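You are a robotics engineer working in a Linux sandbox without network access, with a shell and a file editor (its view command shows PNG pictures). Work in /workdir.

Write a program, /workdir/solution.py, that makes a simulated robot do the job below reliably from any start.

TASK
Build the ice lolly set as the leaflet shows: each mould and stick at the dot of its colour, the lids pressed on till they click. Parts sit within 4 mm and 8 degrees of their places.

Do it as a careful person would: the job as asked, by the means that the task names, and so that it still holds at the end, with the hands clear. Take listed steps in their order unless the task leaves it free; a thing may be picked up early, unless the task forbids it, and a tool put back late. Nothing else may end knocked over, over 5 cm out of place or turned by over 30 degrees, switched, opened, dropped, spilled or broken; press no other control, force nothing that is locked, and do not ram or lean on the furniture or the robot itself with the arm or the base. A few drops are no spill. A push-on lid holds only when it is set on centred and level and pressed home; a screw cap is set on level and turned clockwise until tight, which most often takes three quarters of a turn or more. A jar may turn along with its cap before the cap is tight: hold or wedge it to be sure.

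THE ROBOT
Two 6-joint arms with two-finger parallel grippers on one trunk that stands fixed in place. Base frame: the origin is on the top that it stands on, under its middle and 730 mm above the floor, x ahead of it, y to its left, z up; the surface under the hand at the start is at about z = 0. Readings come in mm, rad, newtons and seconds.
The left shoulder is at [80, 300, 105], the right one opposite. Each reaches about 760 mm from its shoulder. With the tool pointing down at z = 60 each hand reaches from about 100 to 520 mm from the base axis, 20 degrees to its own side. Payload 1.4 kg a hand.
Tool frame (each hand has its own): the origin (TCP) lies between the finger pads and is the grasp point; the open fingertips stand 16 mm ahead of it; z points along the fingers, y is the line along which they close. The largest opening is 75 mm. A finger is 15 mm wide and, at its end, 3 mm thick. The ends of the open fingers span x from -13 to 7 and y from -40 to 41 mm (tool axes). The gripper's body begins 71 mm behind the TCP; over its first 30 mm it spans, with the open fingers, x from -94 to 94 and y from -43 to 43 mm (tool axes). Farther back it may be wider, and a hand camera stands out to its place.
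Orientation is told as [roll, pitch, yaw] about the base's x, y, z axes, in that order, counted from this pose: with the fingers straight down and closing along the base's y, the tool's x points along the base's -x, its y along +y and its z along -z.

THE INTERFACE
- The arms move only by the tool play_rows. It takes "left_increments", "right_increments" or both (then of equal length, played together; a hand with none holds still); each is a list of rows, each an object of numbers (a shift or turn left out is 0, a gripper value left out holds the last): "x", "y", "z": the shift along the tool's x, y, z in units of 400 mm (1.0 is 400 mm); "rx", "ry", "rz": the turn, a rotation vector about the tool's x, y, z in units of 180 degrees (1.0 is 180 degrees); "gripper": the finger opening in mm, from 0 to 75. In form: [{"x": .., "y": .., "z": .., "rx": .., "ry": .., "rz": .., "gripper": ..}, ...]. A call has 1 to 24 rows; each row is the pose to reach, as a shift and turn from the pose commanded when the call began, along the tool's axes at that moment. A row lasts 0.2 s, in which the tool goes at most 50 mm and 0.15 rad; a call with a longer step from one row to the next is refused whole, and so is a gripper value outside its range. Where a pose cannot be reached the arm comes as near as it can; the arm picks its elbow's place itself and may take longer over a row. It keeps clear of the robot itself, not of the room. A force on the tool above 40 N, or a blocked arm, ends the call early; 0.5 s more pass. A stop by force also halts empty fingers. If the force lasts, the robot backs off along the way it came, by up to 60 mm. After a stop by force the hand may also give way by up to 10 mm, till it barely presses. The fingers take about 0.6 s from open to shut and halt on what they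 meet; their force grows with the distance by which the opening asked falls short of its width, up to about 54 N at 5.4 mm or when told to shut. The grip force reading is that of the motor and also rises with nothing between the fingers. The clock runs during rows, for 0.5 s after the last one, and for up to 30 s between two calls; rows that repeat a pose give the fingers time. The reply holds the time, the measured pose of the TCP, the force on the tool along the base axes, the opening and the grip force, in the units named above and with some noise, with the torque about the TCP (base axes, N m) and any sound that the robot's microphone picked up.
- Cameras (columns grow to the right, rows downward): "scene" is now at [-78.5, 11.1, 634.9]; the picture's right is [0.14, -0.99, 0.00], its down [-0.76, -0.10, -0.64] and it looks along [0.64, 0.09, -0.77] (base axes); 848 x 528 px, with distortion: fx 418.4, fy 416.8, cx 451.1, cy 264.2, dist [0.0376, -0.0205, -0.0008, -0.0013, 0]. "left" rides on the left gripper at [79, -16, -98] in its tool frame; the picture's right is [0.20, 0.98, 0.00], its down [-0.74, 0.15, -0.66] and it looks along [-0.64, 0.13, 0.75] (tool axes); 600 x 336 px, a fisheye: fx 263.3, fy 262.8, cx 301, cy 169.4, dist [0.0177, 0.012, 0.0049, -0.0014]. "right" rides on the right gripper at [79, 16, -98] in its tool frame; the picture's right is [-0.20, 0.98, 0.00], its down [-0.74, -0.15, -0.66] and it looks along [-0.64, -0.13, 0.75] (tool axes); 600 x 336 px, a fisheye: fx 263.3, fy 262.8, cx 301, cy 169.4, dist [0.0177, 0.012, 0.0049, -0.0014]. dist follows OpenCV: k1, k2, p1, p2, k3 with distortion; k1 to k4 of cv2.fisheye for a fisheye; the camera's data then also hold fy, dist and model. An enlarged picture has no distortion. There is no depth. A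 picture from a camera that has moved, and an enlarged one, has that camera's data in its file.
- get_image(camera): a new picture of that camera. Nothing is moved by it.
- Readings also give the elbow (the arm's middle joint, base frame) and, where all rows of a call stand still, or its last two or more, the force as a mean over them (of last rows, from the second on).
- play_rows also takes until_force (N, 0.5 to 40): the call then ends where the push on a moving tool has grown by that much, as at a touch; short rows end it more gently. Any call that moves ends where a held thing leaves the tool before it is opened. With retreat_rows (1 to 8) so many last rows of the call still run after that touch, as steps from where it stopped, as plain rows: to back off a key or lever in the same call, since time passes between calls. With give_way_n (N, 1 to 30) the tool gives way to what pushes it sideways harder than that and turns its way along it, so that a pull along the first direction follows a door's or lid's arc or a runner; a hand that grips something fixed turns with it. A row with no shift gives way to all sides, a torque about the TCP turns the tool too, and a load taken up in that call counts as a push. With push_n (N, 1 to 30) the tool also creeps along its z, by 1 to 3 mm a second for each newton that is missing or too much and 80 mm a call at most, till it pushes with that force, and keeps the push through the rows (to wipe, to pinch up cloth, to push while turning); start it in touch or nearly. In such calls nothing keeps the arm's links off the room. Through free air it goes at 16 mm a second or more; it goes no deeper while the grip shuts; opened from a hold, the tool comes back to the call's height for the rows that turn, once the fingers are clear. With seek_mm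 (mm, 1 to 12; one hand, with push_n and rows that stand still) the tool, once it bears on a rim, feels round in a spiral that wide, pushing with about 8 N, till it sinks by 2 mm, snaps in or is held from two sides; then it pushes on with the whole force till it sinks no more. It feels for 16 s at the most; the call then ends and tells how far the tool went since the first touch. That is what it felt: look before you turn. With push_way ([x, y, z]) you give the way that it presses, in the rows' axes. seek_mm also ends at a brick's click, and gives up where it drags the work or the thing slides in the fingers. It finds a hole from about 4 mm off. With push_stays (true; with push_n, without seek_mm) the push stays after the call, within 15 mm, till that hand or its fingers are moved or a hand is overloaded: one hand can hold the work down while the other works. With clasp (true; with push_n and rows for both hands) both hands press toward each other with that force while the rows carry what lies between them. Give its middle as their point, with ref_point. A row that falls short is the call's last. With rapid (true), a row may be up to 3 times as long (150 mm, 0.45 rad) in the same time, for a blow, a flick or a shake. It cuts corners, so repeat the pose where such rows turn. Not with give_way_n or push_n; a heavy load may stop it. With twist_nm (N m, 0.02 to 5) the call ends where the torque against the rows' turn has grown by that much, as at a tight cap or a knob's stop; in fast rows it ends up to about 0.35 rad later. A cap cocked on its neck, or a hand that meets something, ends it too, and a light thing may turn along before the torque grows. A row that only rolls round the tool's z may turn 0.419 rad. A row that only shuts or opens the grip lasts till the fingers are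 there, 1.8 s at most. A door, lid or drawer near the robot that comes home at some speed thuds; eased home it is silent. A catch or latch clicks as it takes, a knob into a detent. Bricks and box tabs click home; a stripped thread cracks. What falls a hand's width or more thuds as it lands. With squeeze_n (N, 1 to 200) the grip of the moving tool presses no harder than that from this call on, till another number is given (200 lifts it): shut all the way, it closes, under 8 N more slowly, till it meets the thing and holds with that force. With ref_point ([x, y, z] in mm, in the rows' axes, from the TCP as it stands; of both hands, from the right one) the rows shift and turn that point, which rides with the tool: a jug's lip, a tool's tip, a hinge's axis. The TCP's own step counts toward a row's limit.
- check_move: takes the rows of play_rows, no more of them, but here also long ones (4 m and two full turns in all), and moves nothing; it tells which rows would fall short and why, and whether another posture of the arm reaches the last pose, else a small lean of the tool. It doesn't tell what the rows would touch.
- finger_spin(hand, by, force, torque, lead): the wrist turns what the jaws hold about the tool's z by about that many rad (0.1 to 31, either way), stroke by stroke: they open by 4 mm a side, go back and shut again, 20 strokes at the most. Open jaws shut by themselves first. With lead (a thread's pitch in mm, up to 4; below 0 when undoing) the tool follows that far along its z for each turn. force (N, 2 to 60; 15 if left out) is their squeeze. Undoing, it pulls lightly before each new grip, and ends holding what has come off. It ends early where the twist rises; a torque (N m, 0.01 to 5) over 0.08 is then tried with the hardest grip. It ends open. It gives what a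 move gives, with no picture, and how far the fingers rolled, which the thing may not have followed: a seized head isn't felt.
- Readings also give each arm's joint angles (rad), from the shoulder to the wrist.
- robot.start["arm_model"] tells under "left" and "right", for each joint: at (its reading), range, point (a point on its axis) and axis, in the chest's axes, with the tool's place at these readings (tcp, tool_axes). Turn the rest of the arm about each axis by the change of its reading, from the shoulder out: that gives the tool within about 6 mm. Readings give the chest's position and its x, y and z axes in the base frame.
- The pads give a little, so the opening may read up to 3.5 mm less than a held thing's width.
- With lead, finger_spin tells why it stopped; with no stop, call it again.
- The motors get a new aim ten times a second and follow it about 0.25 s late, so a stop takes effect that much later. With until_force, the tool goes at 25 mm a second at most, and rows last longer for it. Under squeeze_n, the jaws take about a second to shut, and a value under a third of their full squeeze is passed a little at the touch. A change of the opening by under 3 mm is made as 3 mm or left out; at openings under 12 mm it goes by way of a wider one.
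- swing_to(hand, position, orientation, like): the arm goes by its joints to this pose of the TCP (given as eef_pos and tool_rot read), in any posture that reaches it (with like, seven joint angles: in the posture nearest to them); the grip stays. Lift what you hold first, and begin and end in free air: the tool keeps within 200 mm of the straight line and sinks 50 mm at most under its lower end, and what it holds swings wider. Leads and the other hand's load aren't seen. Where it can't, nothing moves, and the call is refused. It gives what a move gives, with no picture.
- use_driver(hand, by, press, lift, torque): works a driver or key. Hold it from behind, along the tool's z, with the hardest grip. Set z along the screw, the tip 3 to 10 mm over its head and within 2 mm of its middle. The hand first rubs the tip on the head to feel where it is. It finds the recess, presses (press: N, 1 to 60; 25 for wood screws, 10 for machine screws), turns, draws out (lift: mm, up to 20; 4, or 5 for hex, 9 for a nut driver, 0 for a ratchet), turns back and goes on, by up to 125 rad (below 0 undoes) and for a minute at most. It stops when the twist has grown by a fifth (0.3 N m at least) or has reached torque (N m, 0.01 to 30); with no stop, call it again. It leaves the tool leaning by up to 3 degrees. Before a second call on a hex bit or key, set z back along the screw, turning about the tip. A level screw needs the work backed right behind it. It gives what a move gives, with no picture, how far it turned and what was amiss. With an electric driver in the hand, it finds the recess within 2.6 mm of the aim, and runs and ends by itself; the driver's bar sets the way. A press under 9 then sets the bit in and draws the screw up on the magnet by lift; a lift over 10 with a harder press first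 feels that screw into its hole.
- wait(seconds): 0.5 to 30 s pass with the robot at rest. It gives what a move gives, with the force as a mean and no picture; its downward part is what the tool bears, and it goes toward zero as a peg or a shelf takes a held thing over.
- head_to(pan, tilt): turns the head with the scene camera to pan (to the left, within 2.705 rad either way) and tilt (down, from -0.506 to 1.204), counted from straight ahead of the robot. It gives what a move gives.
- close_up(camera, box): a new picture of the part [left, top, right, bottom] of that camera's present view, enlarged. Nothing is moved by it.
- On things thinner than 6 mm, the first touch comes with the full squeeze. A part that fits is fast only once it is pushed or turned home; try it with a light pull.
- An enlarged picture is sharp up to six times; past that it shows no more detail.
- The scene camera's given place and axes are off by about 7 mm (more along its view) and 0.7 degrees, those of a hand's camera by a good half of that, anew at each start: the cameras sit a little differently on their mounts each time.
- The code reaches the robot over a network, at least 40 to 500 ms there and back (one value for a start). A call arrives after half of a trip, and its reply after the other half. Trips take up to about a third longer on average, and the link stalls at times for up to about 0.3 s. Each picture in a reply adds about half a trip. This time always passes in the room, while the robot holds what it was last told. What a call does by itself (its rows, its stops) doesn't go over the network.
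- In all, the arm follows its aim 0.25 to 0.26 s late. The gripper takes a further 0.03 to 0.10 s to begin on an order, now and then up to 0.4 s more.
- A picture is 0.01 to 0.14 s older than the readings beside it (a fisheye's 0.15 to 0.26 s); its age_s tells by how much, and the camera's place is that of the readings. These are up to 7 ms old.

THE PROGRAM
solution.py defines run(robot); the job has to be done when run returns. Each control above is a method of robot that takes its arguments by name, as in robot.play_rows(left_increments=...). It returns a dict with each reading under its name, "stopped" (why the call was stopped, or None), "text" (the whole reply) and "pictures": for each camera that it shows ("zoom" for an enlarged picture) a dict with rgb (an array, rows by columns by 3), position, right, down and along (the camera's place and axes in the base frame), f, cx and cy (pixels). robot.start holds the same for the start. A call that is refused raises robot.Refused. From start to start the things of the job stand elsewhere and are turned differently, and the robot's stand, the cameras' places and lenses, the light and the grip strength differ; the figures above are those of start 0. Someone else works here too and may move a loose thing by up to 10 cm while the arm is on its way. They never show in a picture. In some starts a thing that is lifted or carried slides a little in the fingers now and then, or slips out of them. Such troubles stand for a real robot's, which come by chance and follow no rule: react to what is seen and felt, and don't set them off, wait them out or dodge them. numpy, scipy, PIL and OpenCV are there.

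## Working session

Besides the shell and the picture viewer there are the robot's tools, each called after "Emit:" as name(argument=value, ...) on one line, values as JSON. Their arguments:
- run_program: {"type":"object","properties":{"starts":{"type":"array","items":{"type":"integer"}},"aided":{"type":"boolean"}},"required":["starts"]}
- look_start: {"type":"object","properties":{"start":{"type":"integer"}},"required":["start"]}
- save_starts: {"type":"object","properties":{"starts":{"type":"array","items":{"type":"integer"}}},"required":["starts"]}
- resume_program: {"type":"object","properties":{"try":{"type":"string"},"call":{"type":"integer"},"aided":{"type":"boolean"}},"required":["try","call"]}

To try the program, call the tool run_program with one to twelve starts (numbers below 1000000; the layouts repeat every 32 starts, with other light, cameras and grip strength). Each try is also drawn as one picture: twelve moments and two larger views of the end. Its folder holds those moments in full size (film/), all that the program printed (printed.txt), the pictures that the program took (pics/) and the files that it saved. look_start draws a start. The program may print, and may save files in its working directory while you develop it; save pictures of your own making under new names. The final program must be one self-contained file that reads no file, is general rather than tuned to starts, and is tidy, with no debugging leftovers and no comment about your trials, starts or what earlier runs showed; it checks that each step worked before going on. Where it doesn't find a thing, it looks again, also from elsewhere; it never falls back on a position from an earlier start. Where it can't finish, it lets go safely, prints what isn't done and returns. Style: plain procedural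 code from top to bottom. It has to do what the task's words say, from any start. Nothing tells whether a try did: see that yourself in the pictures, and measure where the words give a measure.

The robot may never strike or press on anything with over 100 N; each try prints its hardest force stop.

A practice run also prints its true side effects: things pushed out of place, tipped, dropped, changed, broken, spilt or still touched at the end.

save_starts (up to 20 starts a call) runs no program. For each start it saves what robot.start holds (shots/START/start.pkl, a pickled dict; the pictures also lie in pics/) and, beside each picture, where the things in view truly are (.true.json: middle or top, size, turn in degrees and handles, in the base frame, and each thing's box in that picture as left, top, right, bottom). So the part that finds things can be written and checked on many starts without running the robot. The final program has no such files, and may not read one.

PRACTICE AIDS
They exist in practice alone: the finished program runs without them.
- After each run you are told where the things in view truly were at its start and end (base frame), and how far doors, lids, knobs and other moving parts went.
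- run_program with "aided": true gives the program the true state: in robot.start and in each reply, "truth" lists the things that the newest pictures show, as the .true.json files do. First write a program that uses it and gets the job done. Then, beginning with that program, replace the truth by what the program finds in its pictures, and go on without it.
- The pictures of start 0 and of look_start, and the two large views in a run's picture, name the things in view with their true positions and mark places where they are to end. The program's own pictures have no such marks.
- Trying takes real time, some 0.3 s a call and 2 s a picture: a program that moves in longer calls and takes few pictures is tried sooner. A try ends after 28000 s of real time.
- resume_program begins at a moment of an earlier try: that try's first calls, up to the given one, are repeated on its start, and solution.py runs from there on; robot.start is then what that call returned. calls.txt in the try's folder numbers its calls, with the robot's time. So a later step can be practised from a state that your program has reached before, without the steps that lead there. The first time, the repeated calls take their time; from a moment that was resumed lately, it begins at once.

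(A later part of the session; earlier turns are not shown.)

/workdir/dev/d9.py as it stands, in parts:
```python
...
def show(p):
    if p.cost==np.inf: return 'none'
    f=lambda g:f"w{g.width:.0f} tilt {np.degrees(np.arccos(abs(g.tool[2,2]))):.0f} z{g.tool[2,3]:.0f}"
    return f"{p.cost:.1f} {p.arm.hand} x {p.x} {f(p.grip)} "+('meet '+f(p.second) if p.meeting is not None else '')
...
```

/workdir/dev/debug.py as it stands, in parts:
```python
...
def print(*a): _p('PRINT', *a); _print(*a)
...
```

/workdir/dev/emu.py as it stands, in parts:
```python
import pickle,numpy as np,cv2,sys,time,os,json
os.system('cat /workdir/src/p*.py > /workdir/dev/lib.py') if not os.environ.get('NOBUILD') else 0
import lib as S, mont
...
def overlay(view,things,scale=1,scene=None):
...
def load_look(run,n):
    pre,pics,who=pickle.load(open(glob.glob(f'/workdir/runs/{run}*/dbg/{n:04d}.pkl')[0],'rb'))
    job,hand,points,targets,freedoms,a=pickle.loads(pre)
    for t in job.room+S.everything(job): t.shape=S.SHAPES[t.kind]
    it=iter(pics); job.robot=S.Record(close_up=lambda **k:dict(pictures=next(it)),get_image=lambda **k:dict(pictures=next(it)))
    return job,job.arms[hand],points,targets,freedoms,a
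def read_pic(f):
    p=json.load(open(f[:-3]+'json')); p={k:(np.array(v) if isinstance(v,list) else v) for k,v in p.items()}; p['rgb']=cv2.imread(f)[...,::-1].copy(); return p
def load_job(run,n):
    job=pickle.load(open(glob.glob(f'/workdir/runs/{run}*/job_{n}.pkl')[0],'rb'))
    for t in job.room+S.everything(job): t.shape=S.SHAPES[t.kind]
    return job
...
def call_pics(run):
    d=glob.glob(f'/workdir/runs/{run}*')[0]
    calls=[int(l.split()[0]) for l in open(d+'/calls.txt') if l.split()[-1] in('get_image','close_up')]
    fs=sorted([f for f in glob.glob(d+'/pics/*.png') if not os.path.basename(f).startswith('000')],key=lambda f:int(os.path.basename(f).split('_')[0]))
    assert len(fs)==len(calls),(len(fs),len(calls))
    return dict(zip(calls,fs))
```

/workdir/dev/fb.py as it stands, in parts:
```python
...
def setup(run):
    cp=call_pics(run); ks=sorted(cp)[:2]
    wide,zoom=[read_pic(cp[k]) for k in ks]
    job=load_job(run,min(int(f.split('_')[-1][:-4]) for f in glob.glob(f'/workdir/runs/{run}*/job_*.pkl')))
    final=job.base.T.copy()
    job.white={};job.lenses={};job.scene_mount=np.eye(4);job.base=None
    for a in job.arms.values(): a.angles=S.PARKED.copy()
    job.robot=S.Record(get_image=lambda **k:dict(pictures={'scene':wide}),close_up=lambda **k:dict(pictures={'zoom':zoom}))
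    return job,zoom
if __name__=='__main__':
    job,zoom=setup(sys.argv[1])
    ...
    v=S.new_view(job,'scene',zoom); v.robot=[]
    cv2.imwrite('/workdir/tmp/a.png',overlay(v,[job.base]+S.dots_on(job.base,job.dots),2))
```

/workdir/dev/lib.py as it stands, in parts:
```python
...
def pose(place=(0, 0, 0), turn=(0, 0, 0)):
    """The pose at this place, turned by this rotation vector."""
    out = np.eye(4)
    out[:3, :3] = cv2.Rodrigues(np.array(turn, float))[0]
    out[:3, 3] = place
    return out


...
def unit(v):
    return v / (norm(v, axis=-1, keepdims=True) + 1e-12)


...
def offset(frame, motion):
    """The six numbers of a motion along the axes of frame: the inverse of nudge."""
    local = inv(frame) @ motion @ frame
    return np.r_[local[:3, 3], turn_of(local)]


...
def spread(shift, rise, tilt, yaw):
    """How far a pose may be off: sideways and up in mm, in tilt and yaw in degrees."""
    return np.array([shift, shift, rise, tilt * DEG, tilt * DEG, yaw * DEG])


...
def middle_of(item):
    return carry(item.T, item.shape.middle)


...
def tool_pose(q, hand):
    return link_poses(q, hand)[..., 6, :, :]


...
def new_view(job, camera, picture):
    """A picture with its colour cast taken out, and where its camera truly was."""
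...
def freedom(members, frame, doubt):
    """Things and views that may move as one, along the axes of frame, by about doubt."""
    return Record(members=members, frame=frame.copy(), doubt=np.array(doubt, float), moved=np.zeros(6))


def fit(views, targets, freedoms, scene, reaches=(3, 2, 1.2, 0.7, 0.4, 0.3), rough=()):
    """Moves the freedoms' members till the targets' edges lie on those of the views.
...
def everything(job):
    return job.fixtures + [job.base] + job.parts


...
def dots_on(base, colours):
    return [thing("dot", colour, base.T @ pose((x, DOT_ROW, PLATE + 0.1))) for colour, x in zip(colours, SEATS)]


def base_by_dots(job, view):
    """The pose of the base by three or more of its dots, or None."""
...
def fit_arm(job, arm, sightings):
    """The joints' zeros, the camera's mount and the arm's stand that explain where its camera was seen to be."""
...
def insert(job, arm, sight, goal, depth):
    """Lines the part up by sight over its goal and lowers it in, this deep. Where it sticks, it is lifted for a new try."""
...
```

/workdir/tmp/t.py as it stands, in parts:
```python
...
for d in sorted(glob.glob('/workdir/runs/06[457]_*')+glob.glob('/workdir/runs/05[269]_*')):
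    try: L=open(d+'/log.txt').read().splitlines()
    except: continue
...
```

```bash
cd /workdir; cat > dev/calt.py <<'E'
import sys; sys.path.insert(0,'/workdir/dev')
from emu import *
import copy
def cal_data(run):
    d=glob.glob(f'/workdir/runs/{run}*')[0]
    n0=min(int(f.split('_')[-1][:-4]) for f in glob.glob(d+'/job_*.pkl'))
    job=load_job(run,n0); cp=call_pics(run)
    ends=[(int(l.split()[0][1:]),l.split()[4]) for l in open(d+'/log.txt') if '] calibrated' in l]
    sets=[];prev=0
    for n,h in ends:
        fs=[f for c,f in sorted(cp.items()) if prev<c<=n and f.endswith(h+'.png')]; prev=n
        sets.append((h,fs))
    last={h:fs for h,fs in sets}
    return job,last,len(sets)
def fresh(arm):
    arm.zero=np.zeros(6); arm.mount=arm.told_mount; arm.stand=arm.fix=np.eye(4); arm.held=None; arm.opening=15
def old(job,view,dots):
    seen=S.base_by_dots(job,view)
    if seen is None: return False
    view.T=job.base.T@S.inv(seen)@view.T
    S.fit([view],[job.base]+dots,[S.freedom([view],job.base.T,S.spread(8,15,3,3))],S.everything(job),(6,4,3,2,1.5,1,0.7,0.5))
    return job.base.match>0.55
def resid(job,arm,s):
    return np.array([S.offset(job.base.T,seen@S.inv(arm.stand@S.tool_pose(a+arm.zero,arm.hand)@arm.mount)) for a,seen in s])*np.r_[1,1,1,[57.3]*3]
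def replay(job,h,fs,method,show=None):
    arm=job.arms[h]; fresh(arm); dots=S.dots_on(job.base,job.dots); s=[]; info=[]
    for f in fs:
        view=S.new_view(job,h,read_pic(f))
        ok=method(job,view,dots)
        if show is not None: show.append(cv2.putText(overlay(view,[job.base]+dots,1,S.everything(job)),f'{ok} {getattr(job.base,"match",0):.2f} {getattr(job.base,"support",0):.0f}',(5,20),0,.6,(0,255,0),2))
        if ok:
            s.append((arm.angles-arm.zero,view.T)); S.fit_arm(job,arm,s); info.append((job.base.match,job.base.support))
    return s,info
if __name__=='__main__':
    run,h=sys.argv[1:3]
    job,last,_=cal_data(run); show=[]
    s,info=replay(job,h,last[h],old,show)
    print(np.c_[resid(job,job.arms[h],s),np.array(info)*(100,1)])
    while len(show)%3: show.append(show[0]*0)
    cv2.imwrite('/workdir/tmp/a.png',np.vstack([np.hstack(show[i:i+3]) for i in range(0,len(show),3)]))
E
python3 dev/calt.py 067_start195 left
```

```text
[[   0.     0.3    0.1    0.    -0.1   -0.    86.  1942.1]
 [ -17.3   -9.3   19.1   -1.8    4.     1.6   55.6 1164.1]
 [  14.    -5.7  -14.6   -3.6    2.4   -1.1   56.2  393.8]
 [  -7.8   -4.5    1.4   -0.3    0.4    1.2   68.5 1222.3]
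 [   0.     1.1    0.4    0.1    0.1   -0.3   87.  2114.6]
 [   0.2    0.7   -1.7    0.1    0.3   -0.3   91.3 2087.5]
 [   2.4    3.5   -0.2    0.6   -0.3   -0.3   77.9 2720. ]
 [  -3.1  -12.9    1.1    1.4    0.7    1.3   73.4 1001.8]
 [   1.8    0.4    0.4    0.4   -0.5   -0.2   66.4 1779. ]
 [  -1.7    0.1   -2.4    2.4    0.4    1.5   62.3  905.8]
 [   1.1   -0.5    0.5   -0.4   -1.    -0.1   84.7  692.2]
 [   0.     4.    -0.3    0.2    0.3    0.1   90.  2200.1]
 [   0.4    0.6    0.1    0.5   -0.2   -0.1   75.3 2021.1]]
```

View /workdir/tmp/a.png

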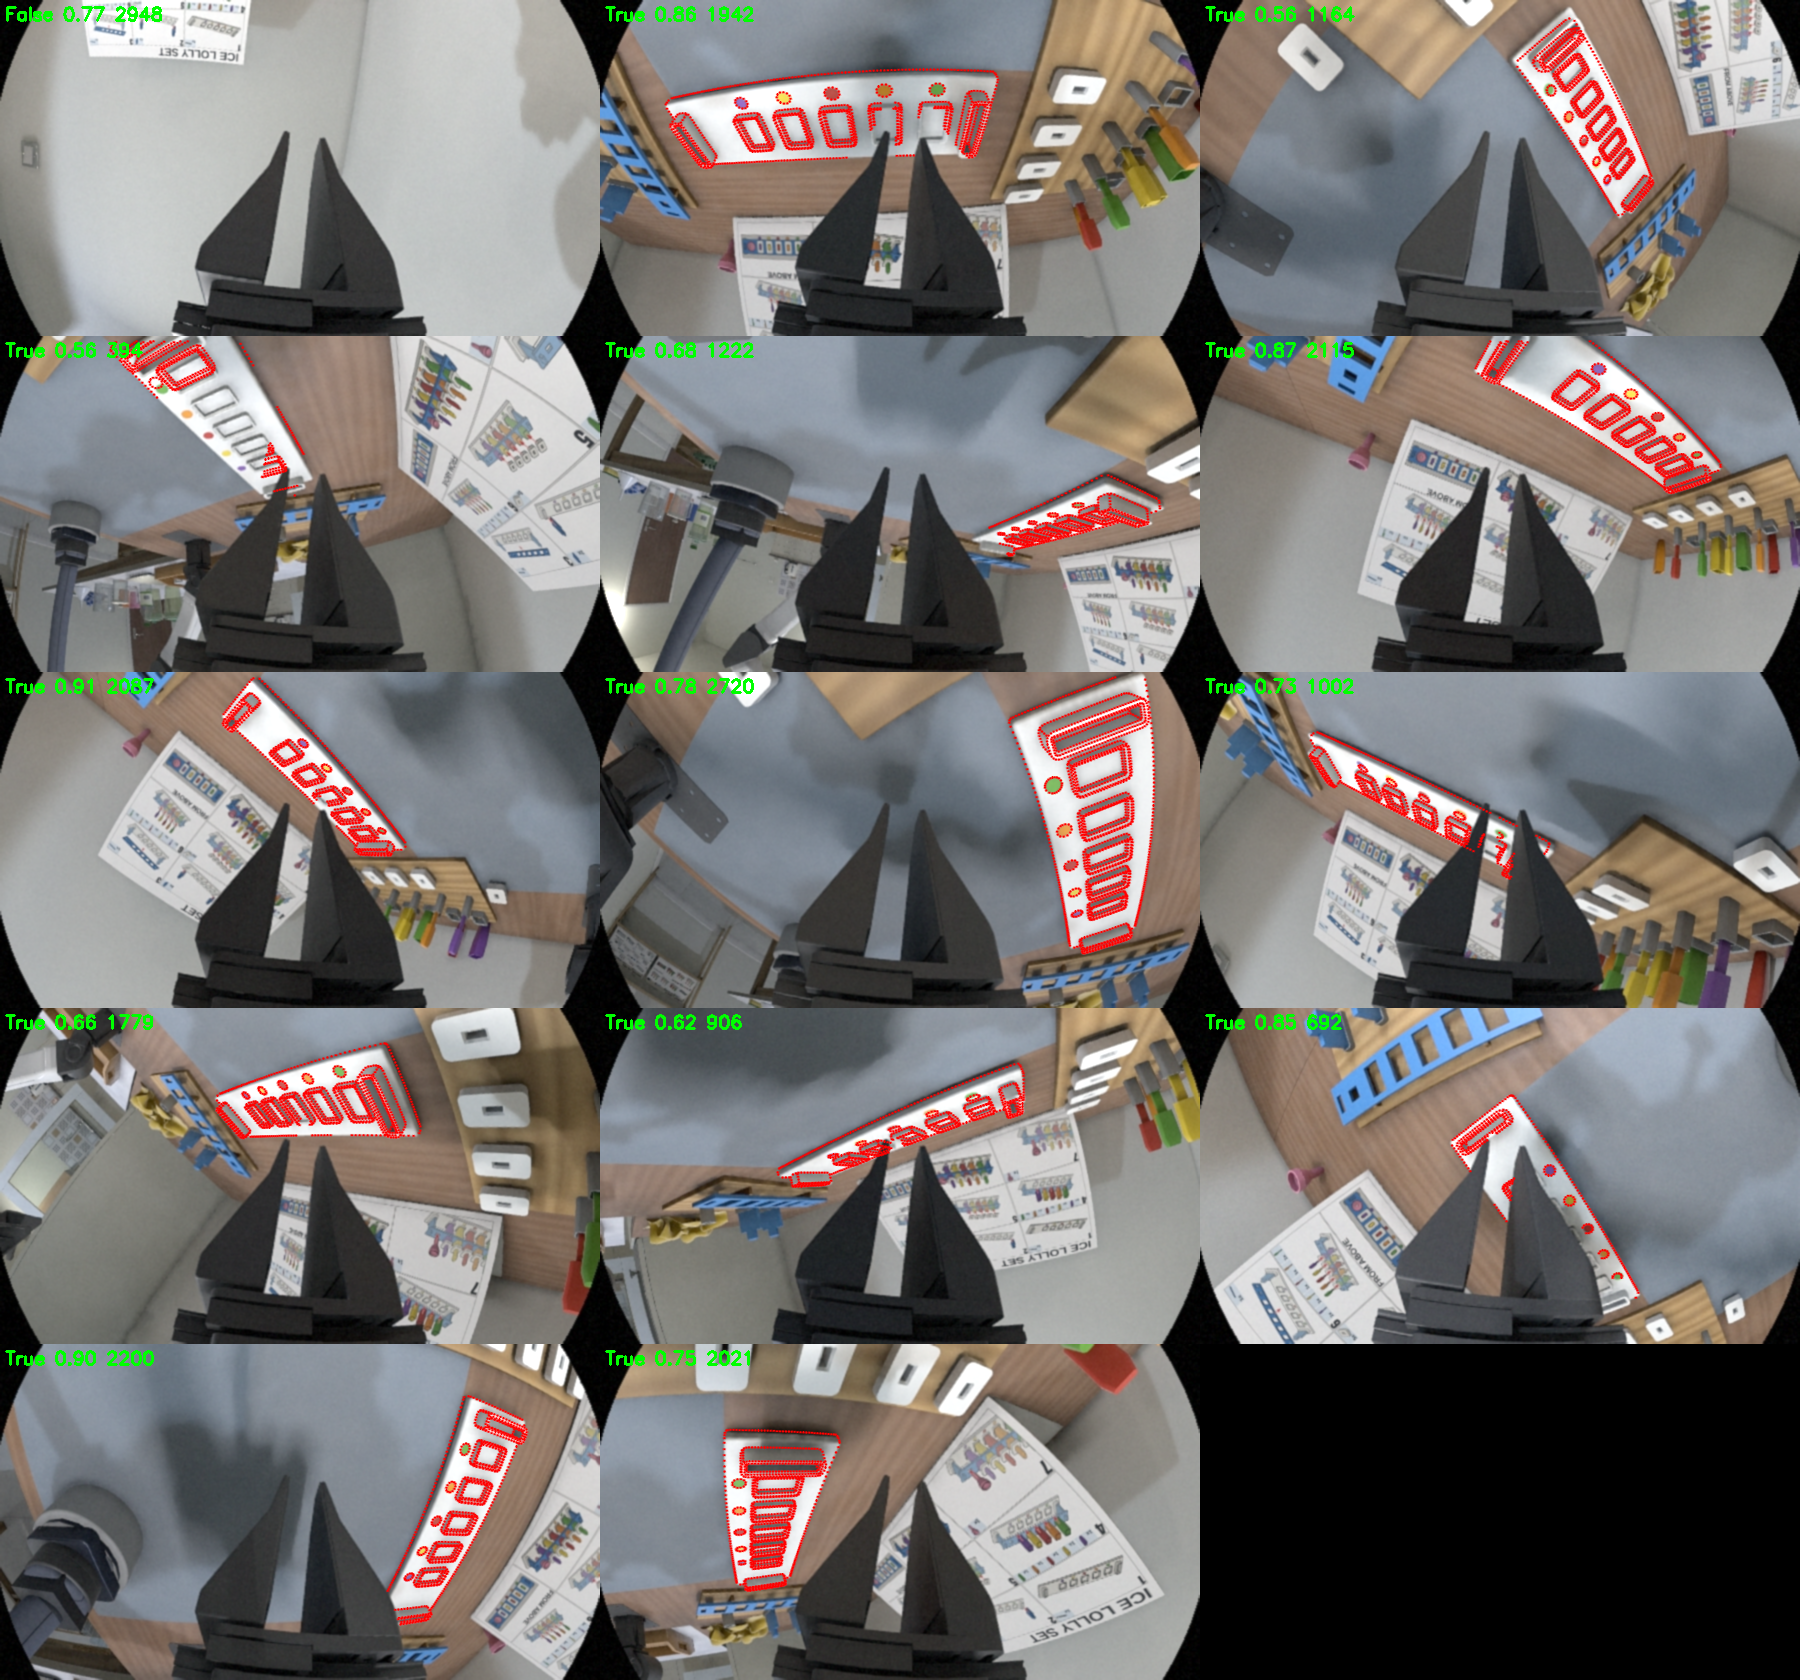

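```bash
cd /workdir; cat > dev/calt2.py <<'E'
import sys; sys.path.insert(0,'/workdir/dev')
from calt import *
from itertools import product
def trial(job,view,dots,M,reaches=(6,4,3,2,1.5,1,0.7,0.5),rough=()):
    v=copy.copy(view); v.robot=[copy.copy(p) for p in view.robot]; riders=[v]+v.robot
    for r in riders: r.T=M@r.T
    S.fit([v],[job.base]+dots,[S.freedom(riders,job.base.T,S.spread(8,15,3,3))],S.everything(job),reaches,rough)
    return job.base.support+sum(d.support for d in dots),job.base.match,v.T
def make(nearer,pred,thr=0.55,**k):
    def m(job,view,dots):
        seen=S.base_by_dots(job,view)
        if seen is None: return False
        M=job.base.T@S.inv(seen); ray=S.unit(S.middle_of(job.base)-(M@view.T)[:3,3])
        starts=[S.pose(n*ray)@M for n in nearer]+[np.eye(4)]*pred
        job.base.support,job.base.match,view.T=max((trial(job,view,dots,x,**k) for x in starts),key=lambda t:t[0])
        return job.base.match>thr
    return m
METH={'old':old,'ride':make((0,),0),'multi':make((0,-14,14),1),'rough':make((0,),0,rough=(12,8))}
if __name__=='__main__':
    for a in sys.argv[1:]:
        run,h=a.split(':')
        for name,m in METH.items():
            job,last,_=cal_data(run); t=time.time()
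            s,info=replay(job,h,last[h],m); arm=job.arms[h]
            r=resid(job,arm,s)
            print(a,name,len(s),'res',np.linalg.norm(r[:,:3],axis=1),'m',np.int32(100*np.array(info)[:,0]),'stand',S.offset(job.base.T,arm.stand)[:3],f'{time.time()-t:.0f}s',flush=True)
E
(python3 dev/calt2.py 067_start195:left 059_start154:right 067_start214:right > tmp/c1.txt 2>&1 &  sleep 3; NOBUILD=1 python3 dev/calt2.py 059_start149:right 056_start161:left 056_start161:right > tmp/c2.txt 2>&1; wait); cat tmp/c1.txt tmp/c2.txt
```

```text
067_start195:left old 13 res [ 0.3 27.4 21.   9.1  1.2  1.9  4.2 13.3  1.9  2.9  1.3  4.   0.8] m [85 55 56 68 87 91 77 73 66 62 84 90 75] stand [ 4.2 14.7  0.6] 7s
067_start195:left ride 12 res [ 0.7 29.9  9.2  1.   0.4  1.4  0.8  0.7  1.   0.5  1.3  0.7] m [87 65 65 86 90 77 70 66 75 83 91 75] stand [ 7.2 17.9  0.3] 9s
067_start195:left multi 13 res [0.5 0.3 0.5 0.5 0.8 0.3 0.6 0.4 0.7 0.6 0.7 0.4 0.9] m [86 64 67 72 88 91 77 71 69 75 78 91 75] stand [ 7.2 19.5  0.2] 26s
067_start195:left rough 13 res [0.6 0.4 0.6 0.4 0.9 0.3 0.6 0.3 0.7 0.5 0.6 0.5 0.8] m [87 64 67 71 86 91 77 71 66 76 78 91 75] stand [ 7.4 19.3  0.3] 12s
059_start154:right old 8 res [ 0.3 31.5  4.8  1.4  1.5  0.6  1.9  1.8] m [ 85 100  77  81  86  81  83  87] stand [-1.4 17.  -0.1] 7s
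059_start154:right ride 8 res [ 0.2 24.9  4.1  1.3  1.3  0.7  1.9  1.7] m [84 57 70 81 88 85 80 86] stand [-1.6 17.4 -0.1] 7s
059_start154:right multi 8 res [0.8 1.  5.8 0.9 1.8 1.8 1.3 0.3] m [84 82 87 82 91 91 84 87] stand [-1.9 19.  -0.2] 15s
059_start154:right rough 8 res [0.7 1.  5.4 0.7 1.8 2.1 1.3 0.3] m [84 82 87 81 91 90 83 86] stand [-1.9 19.2 -0.2] 6s
067_start214:right old 8 res [ 0.9  2.4  0.4 10.2  0.7  1.   0.8  0.7] m [85 78 88 85 81 64 86 77] stand [ 1.  -3.9  0.1] 6s
067_start214:right ride 8 res [ 0.9  2.4  0.4 10.1  0.7  0.9  0.8  0.7] m [86 78 89 85 80 64 86 76] stand [ 1.  -4.   0.1] 8s
067_start214:right multi 8 res [0.9 2.5 0.4 9.9 0.7 1.  0.5 0.7] m [86 78 89 85 81 65 86 77] stand [ 1.  -3.9  0.1] 13s
067_start214:right rough 8 res [ 0.9  2.4  0.4 10.2  0.7  0.9  0.8  0.7] m [86 79 89 85 80 64 86 76] stand [ 1.  -3.9  0.1] 4s
059_start149:right old 12 res [0.5 0.4 0.3 1.4 0.6 1.2 0.4 0.9 0.9 0.7 0.5 0.5] m [76 86 69 88 63 86 83 64 83 80 71 74] stand [11.6 -6.6 -0.2] 10s
059_start149:right ride 6 res [12.4  9.8 27.8 23.5  1.   1.8] m [ 75  56  55  65  85 100] stand [  5.1 -15.    0.1] 7s
059_start149:right multi 13 res [0.5 1.5 0.5 0.1 1.3 2.1 1.  0.3 0.9 0.8 0.9 0.3 0.8] m [75 85 86 66 87 63 87 84 65 83 80 71 75] stand [12.3 -6.1 -0.2] 24s
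059_start149:right rough 13 res [0.5 1.9 0.4 0.5 1.4 0.5 0.9 0.3 0.9 0.9 0.8 0.4 0.6] m [75 84 86 65 87 63 87 83 65 83 80 71 75] stand [12.2 -6.2 -0.3] 11s
056_start161:left old 8 res [1.6 0.4 0.8 0.6 0.9 0.7 1.6 0.7] m [66 83 84 68 66 83 84 87] stand [9.2 7.5 0.1] 6s
056_start161:left ride 8 res [1.6 0.4 0.8 0.6 0.8 0.7 1.5 0.7] m [66 84 84 68 65 83 84 86] stand [9.2 7.5 0.1] 7s
056_start161:left multi 8 res [1.5 0.7 0.8 0.5 0.5 0.7 1.5 0.7] m [67 84 84 69 66 83 83 87] stand [9.2 7.8 0.1] 15s
056_start161:left rough 8 res [1.6 0.4 0.8 0.6 0.8 0.7 1.5 0.7] m [66 84 84 67 65 83 84 86] stand [9.2 7.5 0.1] 6s
056_start161:right old 8 res [5.8 1.2 4.2 1.1 1.3 1.2 1.3 0.7] m [69 87 83 78 76 73 80 71] stand [ 5.1 -8.9 -0. ] 5s
056_start161:right ride 8 res [0.7 0.7 1.1 0.3 0.6 0.8 0.6 1.5] m [60 84 84 78 78 73 80 70] stand [ 5.  -9.8 -0. ] 5s
056_start161:right multi 8 res [0.7 0.7 1.  0.3 0.6 0.8 0.6 1.5] m [60 85 84 78 78 73 80 70] stand [ 4.9 -9.8 -0. ] 12s
056_start161:right rough 8 res [0.7 0.7 1.1 0.3 0.6 0.8 0.6 1.5] m [60 85 84 78 78 73 80 70] stand [ 5.  -9.8 -0. ] 5s
```

```bash
cd /workdir; cat src/p1*.py
```

```text
"""Builds the ice lolly set: end frames, deck, moulds, lids, sticks and filler, in the leaflet's order.

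Every thing has a small shape model whose edges are fitted to the pictures. The stand's base also
serves to calibrate the scene camera and both arms. Lengths are in mm, angles in rad, and a pose is
a 4 x 4 matrix in the robot's base frame.
"""
from contextlib import suppress
from itertools import product
from types import SimpleNamespace as Record

import cv2
import numpy as np
from numpy.linalg import inv, norm
from scipy.optimize import least_squares

# ---------------------------------------------------------------- poses

DEG = np.pi / 180
X, Y, Z = np.eye(3)


def pose(place=(0, 0, 0), turn=(0, 0, 0)):
    """The pose at this place, turned by this rotation vector."""
    out = np.eye(4)
    out[:3, :3] = cv2.Rodrigues(np.array(turn, float))[0]
    out[:3, 3] = place
    return out


def spin(axis, angle):
    """The turn about an axis; for many angles, many turns."""
    cross = np.zeros((4, 4))
    cross[:3, :3] = np.cross(np.eye(3), axis)
    angle = np.asarray(angle, float)[..., None, None]
    return np.eye(4) + np.sin(angle) * cross + (1 - np.cos(angle)) * (cross @ cross)


def slide(axis, distance):
    """The shift along an axis; for many distances, many shifts."""
    return np.eye(4) + np.asarray(distance, float)[..., None, None] * (pose(axis) - np.eye(4))


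def raised(T, height):
    return slide(Z, height) @ T


def turn_of(T):
    """The rotation vector of a pose."""
    return cv2.Rodrigues(np.ascontiguousarray(T[:3, :3]))[0].ravel()


def carry(T, points):
    return np.asarray(points, float) @ T[:3, :3].T + T[:3, 3]


def placed(T, balls):
    """Balls (x, y, z, radius) carried to a pose, or to each of many."""
    places = balls[:, :3] @ np.swapaxes(T[..., :3, :3], -1, -2) + T[..., None, :3, 3]
    return np.concatenate([places, np.broadcast_to(balls[:, 3:], places.shape[:-1] + (1,))], -1)


def unit(v):
    return v / (norm(v, axis=-1, keepdims=True) + 1e-12)


def nudge(frame, step):
    """The motion that shifts and turns by the six numbers of step, along the axes of frame."""
    return frame @ pose(step[:3], step[3:]) @ inv(frame)


def offset(frame, motion):
    """The six numbers of a motion along the axes of frame: the inverse of nudge."""
    local = inv(frame) @ motion @ frame
    return np.r_[local[:3, 3], turn_of(local)]


def blend(A, B, share):
    """The pose at this share of the straight way from A to B."""
    out = A @ pose(turn=turn_of(inv(A) @ B) * share)
    out[:3, 3] = A[:3, 3] + (B[:3, 3] - A[:3, 3]) * share
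    return out


def gap_between(A, B):
    """Distance and angle between two poses."""
    return norm(A[:3, 3] - B[:3, 3]), norm(turn_of(inv(A) @ B))


def heading(v):
    return np.arctan2(v[..., 1], v[..., 0])


def spread(shift, rise, tilt, yaw):
    """How far a pose may be off: sideways and up in mm, in tilt and yaw in degrees."""
    return np.array([shift, shift, rise, tilt * DEG, tilt * DEG, yaw * DEG])
```

```bash
cd /workdir; grep -E "stand|PRINT" runs/059_start154/log.txt | head -12; echo; grep -E "stand|PRINT" runs/056_start161/log.txt | head -8; echo; for d in runs/06[457]*; do grep calibrated $d/log.txt | sed 's/.*calibrated \([a-z]*\).*stand/\1/' | tr '\n' ' '; echo $d; done
```

```text
[49 66s 85r] calibrated left zero [ 0.6 -0.5  0.2 -2.  -1.6 -1.8] mount [-0.1  3.2  1.8 -0.4  0.   0.1] stand [-1.2 -5.2 -0.1  0.3  0.4  0.5]
[51 66s 87r]   stand [ 0.1 -0.1  0.  -0.  -0.  -0. ] 0.77
[78 113s 121r] calibrated right zero [-0.1  0.1 -0.3  3.8  0.4  1.1] mount [-0.   1.1 10.5  0.   0.1  0. ] stand [-1.6 17.5 -0.1  0.4 -0.1  0.6]
[80 113s 124r]   stand [-0.  0.  0.  0.  0.  0.] 0.77
[95 130s 142r]   stand [ 0.  -0.1  0.  -0.   0.   0. ] 0.73
[129 159s 175r]   stand [ 0.   0.1 -0.  -0.  -0.  -0. ] 0.68
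[160 184s 200r]   stand [-0.   0.1 -0.   0.  -0.  -0. ] 0.55
[191 215s 235r]   stand [-0.  -0.2 -0.   0.  -0.   0. ] 0.62
[231 258s 280r]   stand [-0.  -0.6 -0.   0.  -0.  -0.1] 0.51
[268 289s 316r]   stand [ 0.1 -0.1 -0.   0.   0.   0. ] 0.49
[302 322s 350r]   stand [-0.   0.1  0.   0.   0.  -0. ] 0.42
[344 368s 394r] PRINT Trying again: the stand is not to be seen

[53 92s 86r] calibrated left zero [ 0.5 -0.7  0.5  2.5  0.9 -0.3] mount [ 2.8 -3.2 -4.5 -0.2  0.1 -0. ] stand [ 9.1  7.9  0.1  0.1  0.1 -0.3]
[55 92s 89r]   stand [ 0. -0.  0. -0. -0.  0.] 0.76
[82 146s 123r] calibrated right zero [-0.4 -0.1 -0.3 -2.1  1.8 -1.9] mount [ 5.2  0.2 -6.5  0.1 -0.1 -0.2] stand [ 6.2 -9.5  0.1  0.2 -0.1  0.1]
[84 146s 126r]   stand [-0. -0.  0.  0.  0.  0.] 0.76
[99 167s 147r]   stand [ 0.  0. -0. -0.  0. -0.] 0.72
[137 212s 192r]   stand [-0.1 -0.1  0.  -0.  -0.   0. ] 0.71
[167 247s 229r]   stand [ 0.   0.2  0.   0.  -0.  -0. ] 0.60
[200 288s 266r]   stand [ 0.1  0.1  0.  -0.   0.   0. ] 0.62

left [-1.5 -9.  -0.3  0.2  0.1  0.3] right [-3.5  5.9 -0.3  0.1 -0.1  0.2] runs/064_start175
left [ 0.9  7.7  0.1  0.3  0.2 -0.6] right [ 0.8  0.2  0.2  0.2 -0.2  0.3] runs/064_start176
left [-3.5 -6.7 -0.1  0.1  0.1  0. ] right [-4.1 13.2  0.   0.3 -0.2  0.2] runs/064_start177
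left [-4.3 -8.1  0.2  0.7  0.1  0.1] right [-1.9 10.4  0.2 -0.  -0.1  0.3] runs/064_start178
left [ 7.5 10.4 -0.2  0.8  0.3  0. ] right [ 2.6 -1.1 -0.   0.2 -0.1  0.5] runs/064_start179
left [-0.5  2.3  0.2  0.6  0.2 -1.1] right [ 3.5 -4.5 -0.2  0.1 -0.2 -0.1] runs/064_start181
left [-1.3  1.3  0.1  0.5  0.1 -1. ] right [-4.9  1.3  0.1  0.2 -0.3 -0.2] runs/064_start182
left [ 2.8  6.6  0.3  0.3  0.5 -0.2] right [-0.   1.2 -0.1  0.1 -0.2  0.3] runs/064_start183
left [2.8 1.5 0.1 0.  0.2 0.3] right [ 0.6  1.6  0.1  0.8 -0.3  1. ] runs/064_start184
left [ 2.3  9.8  0.4 -0.   0.5  0.3] right [-3.2  6.4 -0.1  0.1 -0.   0.9] runs/064_start185
left [1.4 1.1 0.  0.2 0.3 0.1] right [-1.2 10.3 -0.5  0.4 -0.2  0.6] runs/064_start186
left [1.3 0.3 0.3 0.1 0.1 0.2] right [-0.5 11.9 -0.1  0.  -0.1  0.6] runs/064_start187
left [ 2.3  1.8 -0.2  0.1  0.1  0.3] right [ 7.6 -6.2 -0.2  0.4 -0.  -0.2] runs/065_start188
left [ 0.9  3.2 -0.   0.1  0.1 -0.4] right [-0.5  1.1  0.1  0.1 -0.3  0.1] runs/065_start189
left [-1.6 -6.4  0.1  0.3  0.1  0.2] right [-1.8  2.8 -0.1  0.1 -0.1  0.1] runs/065_start190
left [ 0.4  3.8  0.   0.2  0.  -0.9] right [ 1.2 -3.2 -0.1  0.2 -0.1 -0.3] runs/065_start191
left [ -5.  -13.5  -0.4   0.2  -0.    0.3] right [ 0.5 -2.9 -0.   0.7 -0.3 -0.6] runs/065_start192
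left [ 6.7  5.3  0.1  0.2  0.1 -0.2] right [ 4.  -5.9 -0.2  0.2 -0.2  0.1] runs/065_start193
left [-1.8  0.7 -0.   0.1  0.1 -1.4] right [-1.1 -0.5 -0.   0.2 -0.3 -0.6] runs/065_start194
left [-0.2  4.4 -0.   0.5  0.1 -1.3] right [-2.5  2.2  0.2  0.2 -0.3  0.1] runs/065_start200
left [-0.1 -1.9 -0.4  0.4  0.1  0.4] right [-1.3  3.6 -0.1  0.1 -0.1  0.6] runs/065_start201
left [ 8.4 11.   0.   0.4  0.2 -0.2] right [-0.5 16.2 -0.1 -0.  -0.1  0.9] runs/065_start202
left [-0.1  7.8  0.   0.5  0.1 -1.5] right [-5.1  2.  -0.2  0.2 -0.1 -0.1] runs/065_start208
left [-0.2  1.9  0.1  0.1  0.3 -0.4] right [ 2.5 -3.6  0.1  0.6 -0.1 -0.4] runs/065_start212
left [ 6.6 13.  -0.2  0.6  0.   0.1] right [-1.  12.   0.2  0.3 -0.2  1. ] runs/067_start195
left [ 1.3  4.8 -0.2  0.7  0.2 -0.4] right [-2.3  4.9  0.   0.1 -0.4  0.1] runs/067_start211
left [-3.1 -4.5  0.   0.5  0.1  0. ] right [ 7.9 -9.3 -0.2  0.1 -0.2 -0.1] runs/067_start213
left [-2.9 -6.5  0.2  0.7  0.1  0.1] right [ 0.6 -3.1  0.   0.3 -0.4 -1. ] runs/067_start214
left [2.8 1.  0.  0.4 0.2 0.5] right [ 2.6 -3.2  0.   0.1 -0.1  0.1] runs/067_start215
left [-2.7 -1.2 -0.1  0.1  0.1 -0.3] right [-5.3  9.   0.1  0.4 -0.3  0.1] runs/067_start216
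left [ 0.3  1.5  0.4  0.   0.3 -0.1] right [-1.7  1.1 -0.2  0.1 -0.   0.1] runs/067_start217
left [ 0.5 -1.4 -0.1  0.2  0.3  0.7] right [-0.5  6.1 -0.1  0.2 -0.2  1.1] runs/067_start218
left [ 1.6 -0.1  0.2  0.1  0.2  0.5] right [ 0.2  4.  -0.2  0.1 -0.1  1.1] runs/067_start219
left [66.1 24.3 -0.2 -0.3 -0.   0.6] left [-0.8 -6.  -0.2 -0.   0.2  0.2] right [ 3.4 -2.9  0.2  0.4 -0.  -1. ] runs/067_start220
left [-2.1 -0.7 -0.2  0.2  0.  -0.4] right [-0.5 -0.5  0.2  0.2 -0.4 -0.3] runs/067_start221
left [ -2.  -14.2   0.1   0.1   0.1   0.2] right [-5.5  3.7 -0.1  0.1 -0.1 -0.1] runs/067_start222
```

```bash
cd /workdir; cat > dev/calt3.py <<'E'
import sys; sys.path.insert(0,'/workdir/dev')
from calt2 import *
cv2.setNumThreads(1)
runs=sorted(os.path.basename(d) for p in('059','064','065','067') for d in glob.glob(f'/workdir/runs/{p}_start*'))[int(sys.argv[1])::2]
out={}
for run in runs:
  for h in('left','right'):
    for name in('old','rough'):
        try:
            job,last,n=cal_data(run)
            if n!=2: continue
            s,info=replay(job,h,last[h],METH[name]); arm=job.arms[h]; r=resid(job,arm,s)
        except Exception as e: print(run,h,name,'ERR',e); continue
        out[run,h,name]=(s,info,r,job.base.T,arm.told_mount,arm.q)
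        print(run,h,name,len(s),f'max {np.linalg.norm(r[:,:3],axis=1).max():.1f}',np.linalg.norm(r[:,:3],axis=1),flush=True)
  pickle.dump(out,open(f'/workdir/tmp/cal{sys.argv[1]}.pkl','wb'))
E
export OMP_NUM_THREADS=1 OPENBLAS_NUM_THREADS=1 NOBUILD=1; (timeout 570 python3 dev/calt3.py 0 > tmp/c1.txt 2>&1 & timeout 570 python3 dev/calt3.py 1 > tmp/c2.txt 2>&1; wait); cat tmp/c1.txt tmp/c2.txt | awk '$6>3 || /ERR/' | cut -c1-150; cat tmp/c1.txt tmp/c2.txt | wc -l
```

```text
059_start151 left rough 8 max 3.1 [0.4 0.5 0.5 0.4 0.9 3.1 0.8 0.7]
059_start151 right old 8 max 4.5 [0.7 0.8 4.5 1.5 0.7 1.3 1.  0.7]
059_start151 right rough 8 max 4.5 [0.7 0.7 4.5 1.5 0.7 1.3 1.  0.7]
059_start155 left old 8 max 7.5 [1.4 1.4 7.5 0.9 0.6 1.7 1.9 0.6]
059_start155 right old 8 max 8.6 [0.7 8.6 0.7 1.  1.  1.6 0.6 0.9]
064_start177 right old 8 max 5.6 [0.7 5.6 1.  0.6 1.9 1.3 0.7 2.1]
064_start179 left old 8 max 3.7 [1.3 0.5 0.5 0.7 2.1 1.4 3.7 0.7]
064_start179 left rough 8 max 3.4 [1.2 0.5 0.5 0.7 2.1 1.5 3.4 0.8]
064_start179 right rough 8 max 7.1 [1.6 7.1 2.7 0.3 1.4 0.9 1.2 0.6]
064_start182 right old 9 max 16.4 [ 0.9  9.5 16.4  1.2  1.6  1.1  1.6  1.4  1.3]
064_start182 right rough 8 max 10.7 [ 0.6 10.7  1.1  1.4  0.6  1.1  1.   1.2]
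065_start188 right rough 8 max 7.4 [0.3 7.4 0.2 0.8 1.2 1.4 0.4 0.8]
065_start201 left old 8 max 4.1 [1.3 4.1 0.7 1.1 0.7 0.6 0.4 1.4]
065_start201 left rough 8 max 4.5 [1.4 4.5 0.6 4.2 0.7 0.5 0.5 1.2]
065_start208 right old 8 max 16.3 [ 1.6 11.  16.3  2.4  2.3  0.9  0.7  1.8]
065_start208 right rough 8 max 11.3 [ 1.3 11.3  1.3  0.9  1.   0.6  1.3  0.6]
067_start195 left old 13 max 27.4 [ 0.3 27.4 21.   9.1  1.2  1.9  4.2 13.3  1.9  2.9  1.3  4.   0.8]
067_start195 right old 8 max 8.8 [0.4 8.8 1.2 1.2 0.2 0.5 0.5 0.8]
067_start213 right old 8 max 4.8 [4.8 0.8 1.2 1.5 0.6 0.8 1.1 2. ]
067_start215 right old 8 max 3.2 [1.2 0.7 0.5 3.2 0.7 0.9 1.7 0.4]
067_start219 right rough 10 max 16.5 [ 1.  16.5 10.8  0.3  1.3  2.1  0.4  0.9  0.7  1.9]
067_start221 right rough 8 max 9.5 [0.8 9.5 1.  2.8 0.8 1.1 1.  1.1]
059_start154 right old 8 max 31.5 [ 0.3 31.5  4.8  1.4  1.5  0.6  1.9  1.8]
059_start154 right rough 8 max 5.4 [0.7 1.  5.4 0.7 1.8 2.1 1.3 0.3]
059_start157 right old 8 max 9.3 [1.1 0.4 0.5 9.3 1.  0.6 0.8 1. ]
059_start157 right rough 8 max 6.6 [1.1 6.6 0.4 0.9 0.9 0.8 0.4 0.5]
059_start180 left old 8 max 4.1 [0.9 1.4 0.2 1.1 4.1 1.1 0.7 0.5]
059_start180 left rough 8 max 4.1 [0.9 1.3 0.2 1.1 4.1 1.1 0.8 0.5]
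059_start180 right rough 8 max 13.5 [ 0.7 13.5 10.7  0.7  0.8  0.8  1.3  2.3]
064_start176 right old 8 max 10.5 [ 1.4 10.5  3.6  0.8  0.4  1.3  0.6  1.2]
064_start176 right rough 8 max 10.2 [ 1.4 10.2  3.6  0.8  0.4  1.3  0.5  1.2]
064_start178 left old 8 max 3.7 [0.1 1.4 0.3 1.  3.7 0.3 1.1 0.9]
064_start178 left rough 8 max 3.3 [0.3 1.4 0.2 0.9 3.3 0.3 1.1 1. ]
064_start178 right old 9 max 10.3 [ 1.5 10.3  0.9  1.9  1.1  1.2  0.3  0.8  0.5]
064_start178 right rough 9 max 7.7 [1.5 7.7 0.9 1.9 1.1 1.2 0.3 0.8 0.5]
064_start183 right old 8 max 4.8 [0.9 0.6 4.8 0.7 0.2 0.6 1.2 0.4]
064_start183 right rough 8 max 4.8 [0.9 0.6 4.8 0.7 0.2 0.6 1.2 0.4]
065_start189 right old 8 max 4.1 [0.7 0.7 0.5 4.1 0.4 1.4 1.5 0.5]
065_start189 right rough 8 max 10.6 [ 0.6 10.6  1.   1.2  0.6  0.8  0.5  0.2]
065_start191 right old 7 max 3.1 [1.1 3.1 1.4 0.7 1.4 0.7 0.8]
065_start191 right rough 7 max 3.2 [1.  3.2 1.4 0.7 1.4 0.7 0.8]
065_start200 left old 8 max 5.1 [0.6 0.3 0.2 5.1 0.9 0.8 0.6 0.2]
065_start200 left rough 8 max 5.0 [0.7 0.3 0.2 5.  0.9 0.8 0.6 0.2]
065_start200 right old 8 max 11.6 [ 1.3 11.6  2.4  1.   0.7  0.5  2.   1. ]
065_start200 right rough 8 max 11.7 [ 1.4 11.7  2.3  0.9  0.7  0.5  1.9  1. ]
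065_start212 right rough 8 max 5.8 [1.2 5.8 2.8 1.1 0.7 0.5 0.9 0.9]
067_start214 right old 8 max 10.2 [ 0.9  2.4  0.4 10.2  0.7  1.   0.8  0.7]
067_start214 right rough 8 max 10.2 [ 0.9  2.4  0.4 10.2  0.7  0.9  0.8  0.7]
067_start216 right old 9 max 15.9 [ 1.2 15.9  0.7  0.9  0.9  1.   0.9  1.3  0.6]
067_start216 right rough 9 max 11.8 [ 1.3 11.8  0.8  1.2  1.   0.8  0.5  1.   0.6]
067_start218 right old 8 max 3.3 [0.3 0.6 0.3 3.3 1.4 0.8 0.7 0.6]
067_start218 right rough 8 max 3.3 [0.7 0.5 0.3 3.3 1.3 0.7 0.6 0.5]
184
```

```bash
cd /workdir; cat > dev/calt4.py <<'E'
import sys; sys.path.insert(0,'/workdir/dev')
from calt2 import *
ims=[]
for a in sys.argv[1:]:
    run,h,k=a.split(':'); k=int(k)
    job,last,_=cal_data(run); show=[]; oks=[]
    def m(job,view,dots):
        ok=METH['rough'](job,view,dots); oks.append(ok); return ok
    s,info=replay(job,h,last[h],m,show); i=np.flatnonzero(oks)[k]
    print(a,resid(job,job.arms[h],s)[k],info[k],s[k][0])
    view=S.new_view(job,h,read_pic(last[h][i])); dots=S.dots_on(job.base,job.dots)
    sup,mt,view.T=trial(job,view,dots,np.eye(4),(3,2,1.5,1,.7,.5)); print('  from predicted',sup,mt,S.offset(job.base.T,view.T@S.inv(job.arms[h].T@job.arms[h].mount))[:3])
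    ims.append(np.hstack([show[i],overlay(view,[job.base]+dots,1,S.everything(job)),overlay(view,[],1)]))
cv2.imwrite('/workdir/tmp/a.png',np.vstack(ims))
E
python3 dev/calt4.py 064_start176:right:1 065_start200:right:1 067_start216:right:1 067_start214:right:3
```

```text
064_start176:right:1 [ 8.9 -4.7  1.8 -0.2 -0.9 -0.7] (np.float64(0.6956521739130435), np.float64(1594.0105910434636)) [ 1.  -0.6  2.5  0.6  0.2  0.8]
  from predicted 1817.0618506455285 0.7423776176960571 [-0.6  0.8 -1.7]
065_start200:right:1 [11.1 -3.4  1.5 -0.2 -0.8 -1.2] (np.float64(0.7043478260869565), np.float64(1613.3341764867116)) [ 1.  -0.6  2.5  0.6  0.2  0.8]
  from predicted 1780.0849468794627 0.7217391304347825 [ 0.9  2.6 -2.3]
067_start216:right:1 [10.5 -2.8  4.5  0.1 -1.3 -0.2] (np.float64(0.7588495575221239), np.float64(1862.8584165205348)) [ 0.5 -0.4  2.4  0.8  0.4  1.5]
  from predicted 1767.1170341005375 0.6215749334548608 [-0.4  0.6 -0.4]
067_start214:right:3 [ 8.2  3.9  4.7 -0.  -1.3  0.5] (np.float64(0.8508771929824561), np.float64(2264.882849313653)) [0.4 0.1 1.8 0.6 0.3 1.1]
  from predicted 2274.9627412009036 0.8596491228070176 [8.2 3.9 4.7]
```

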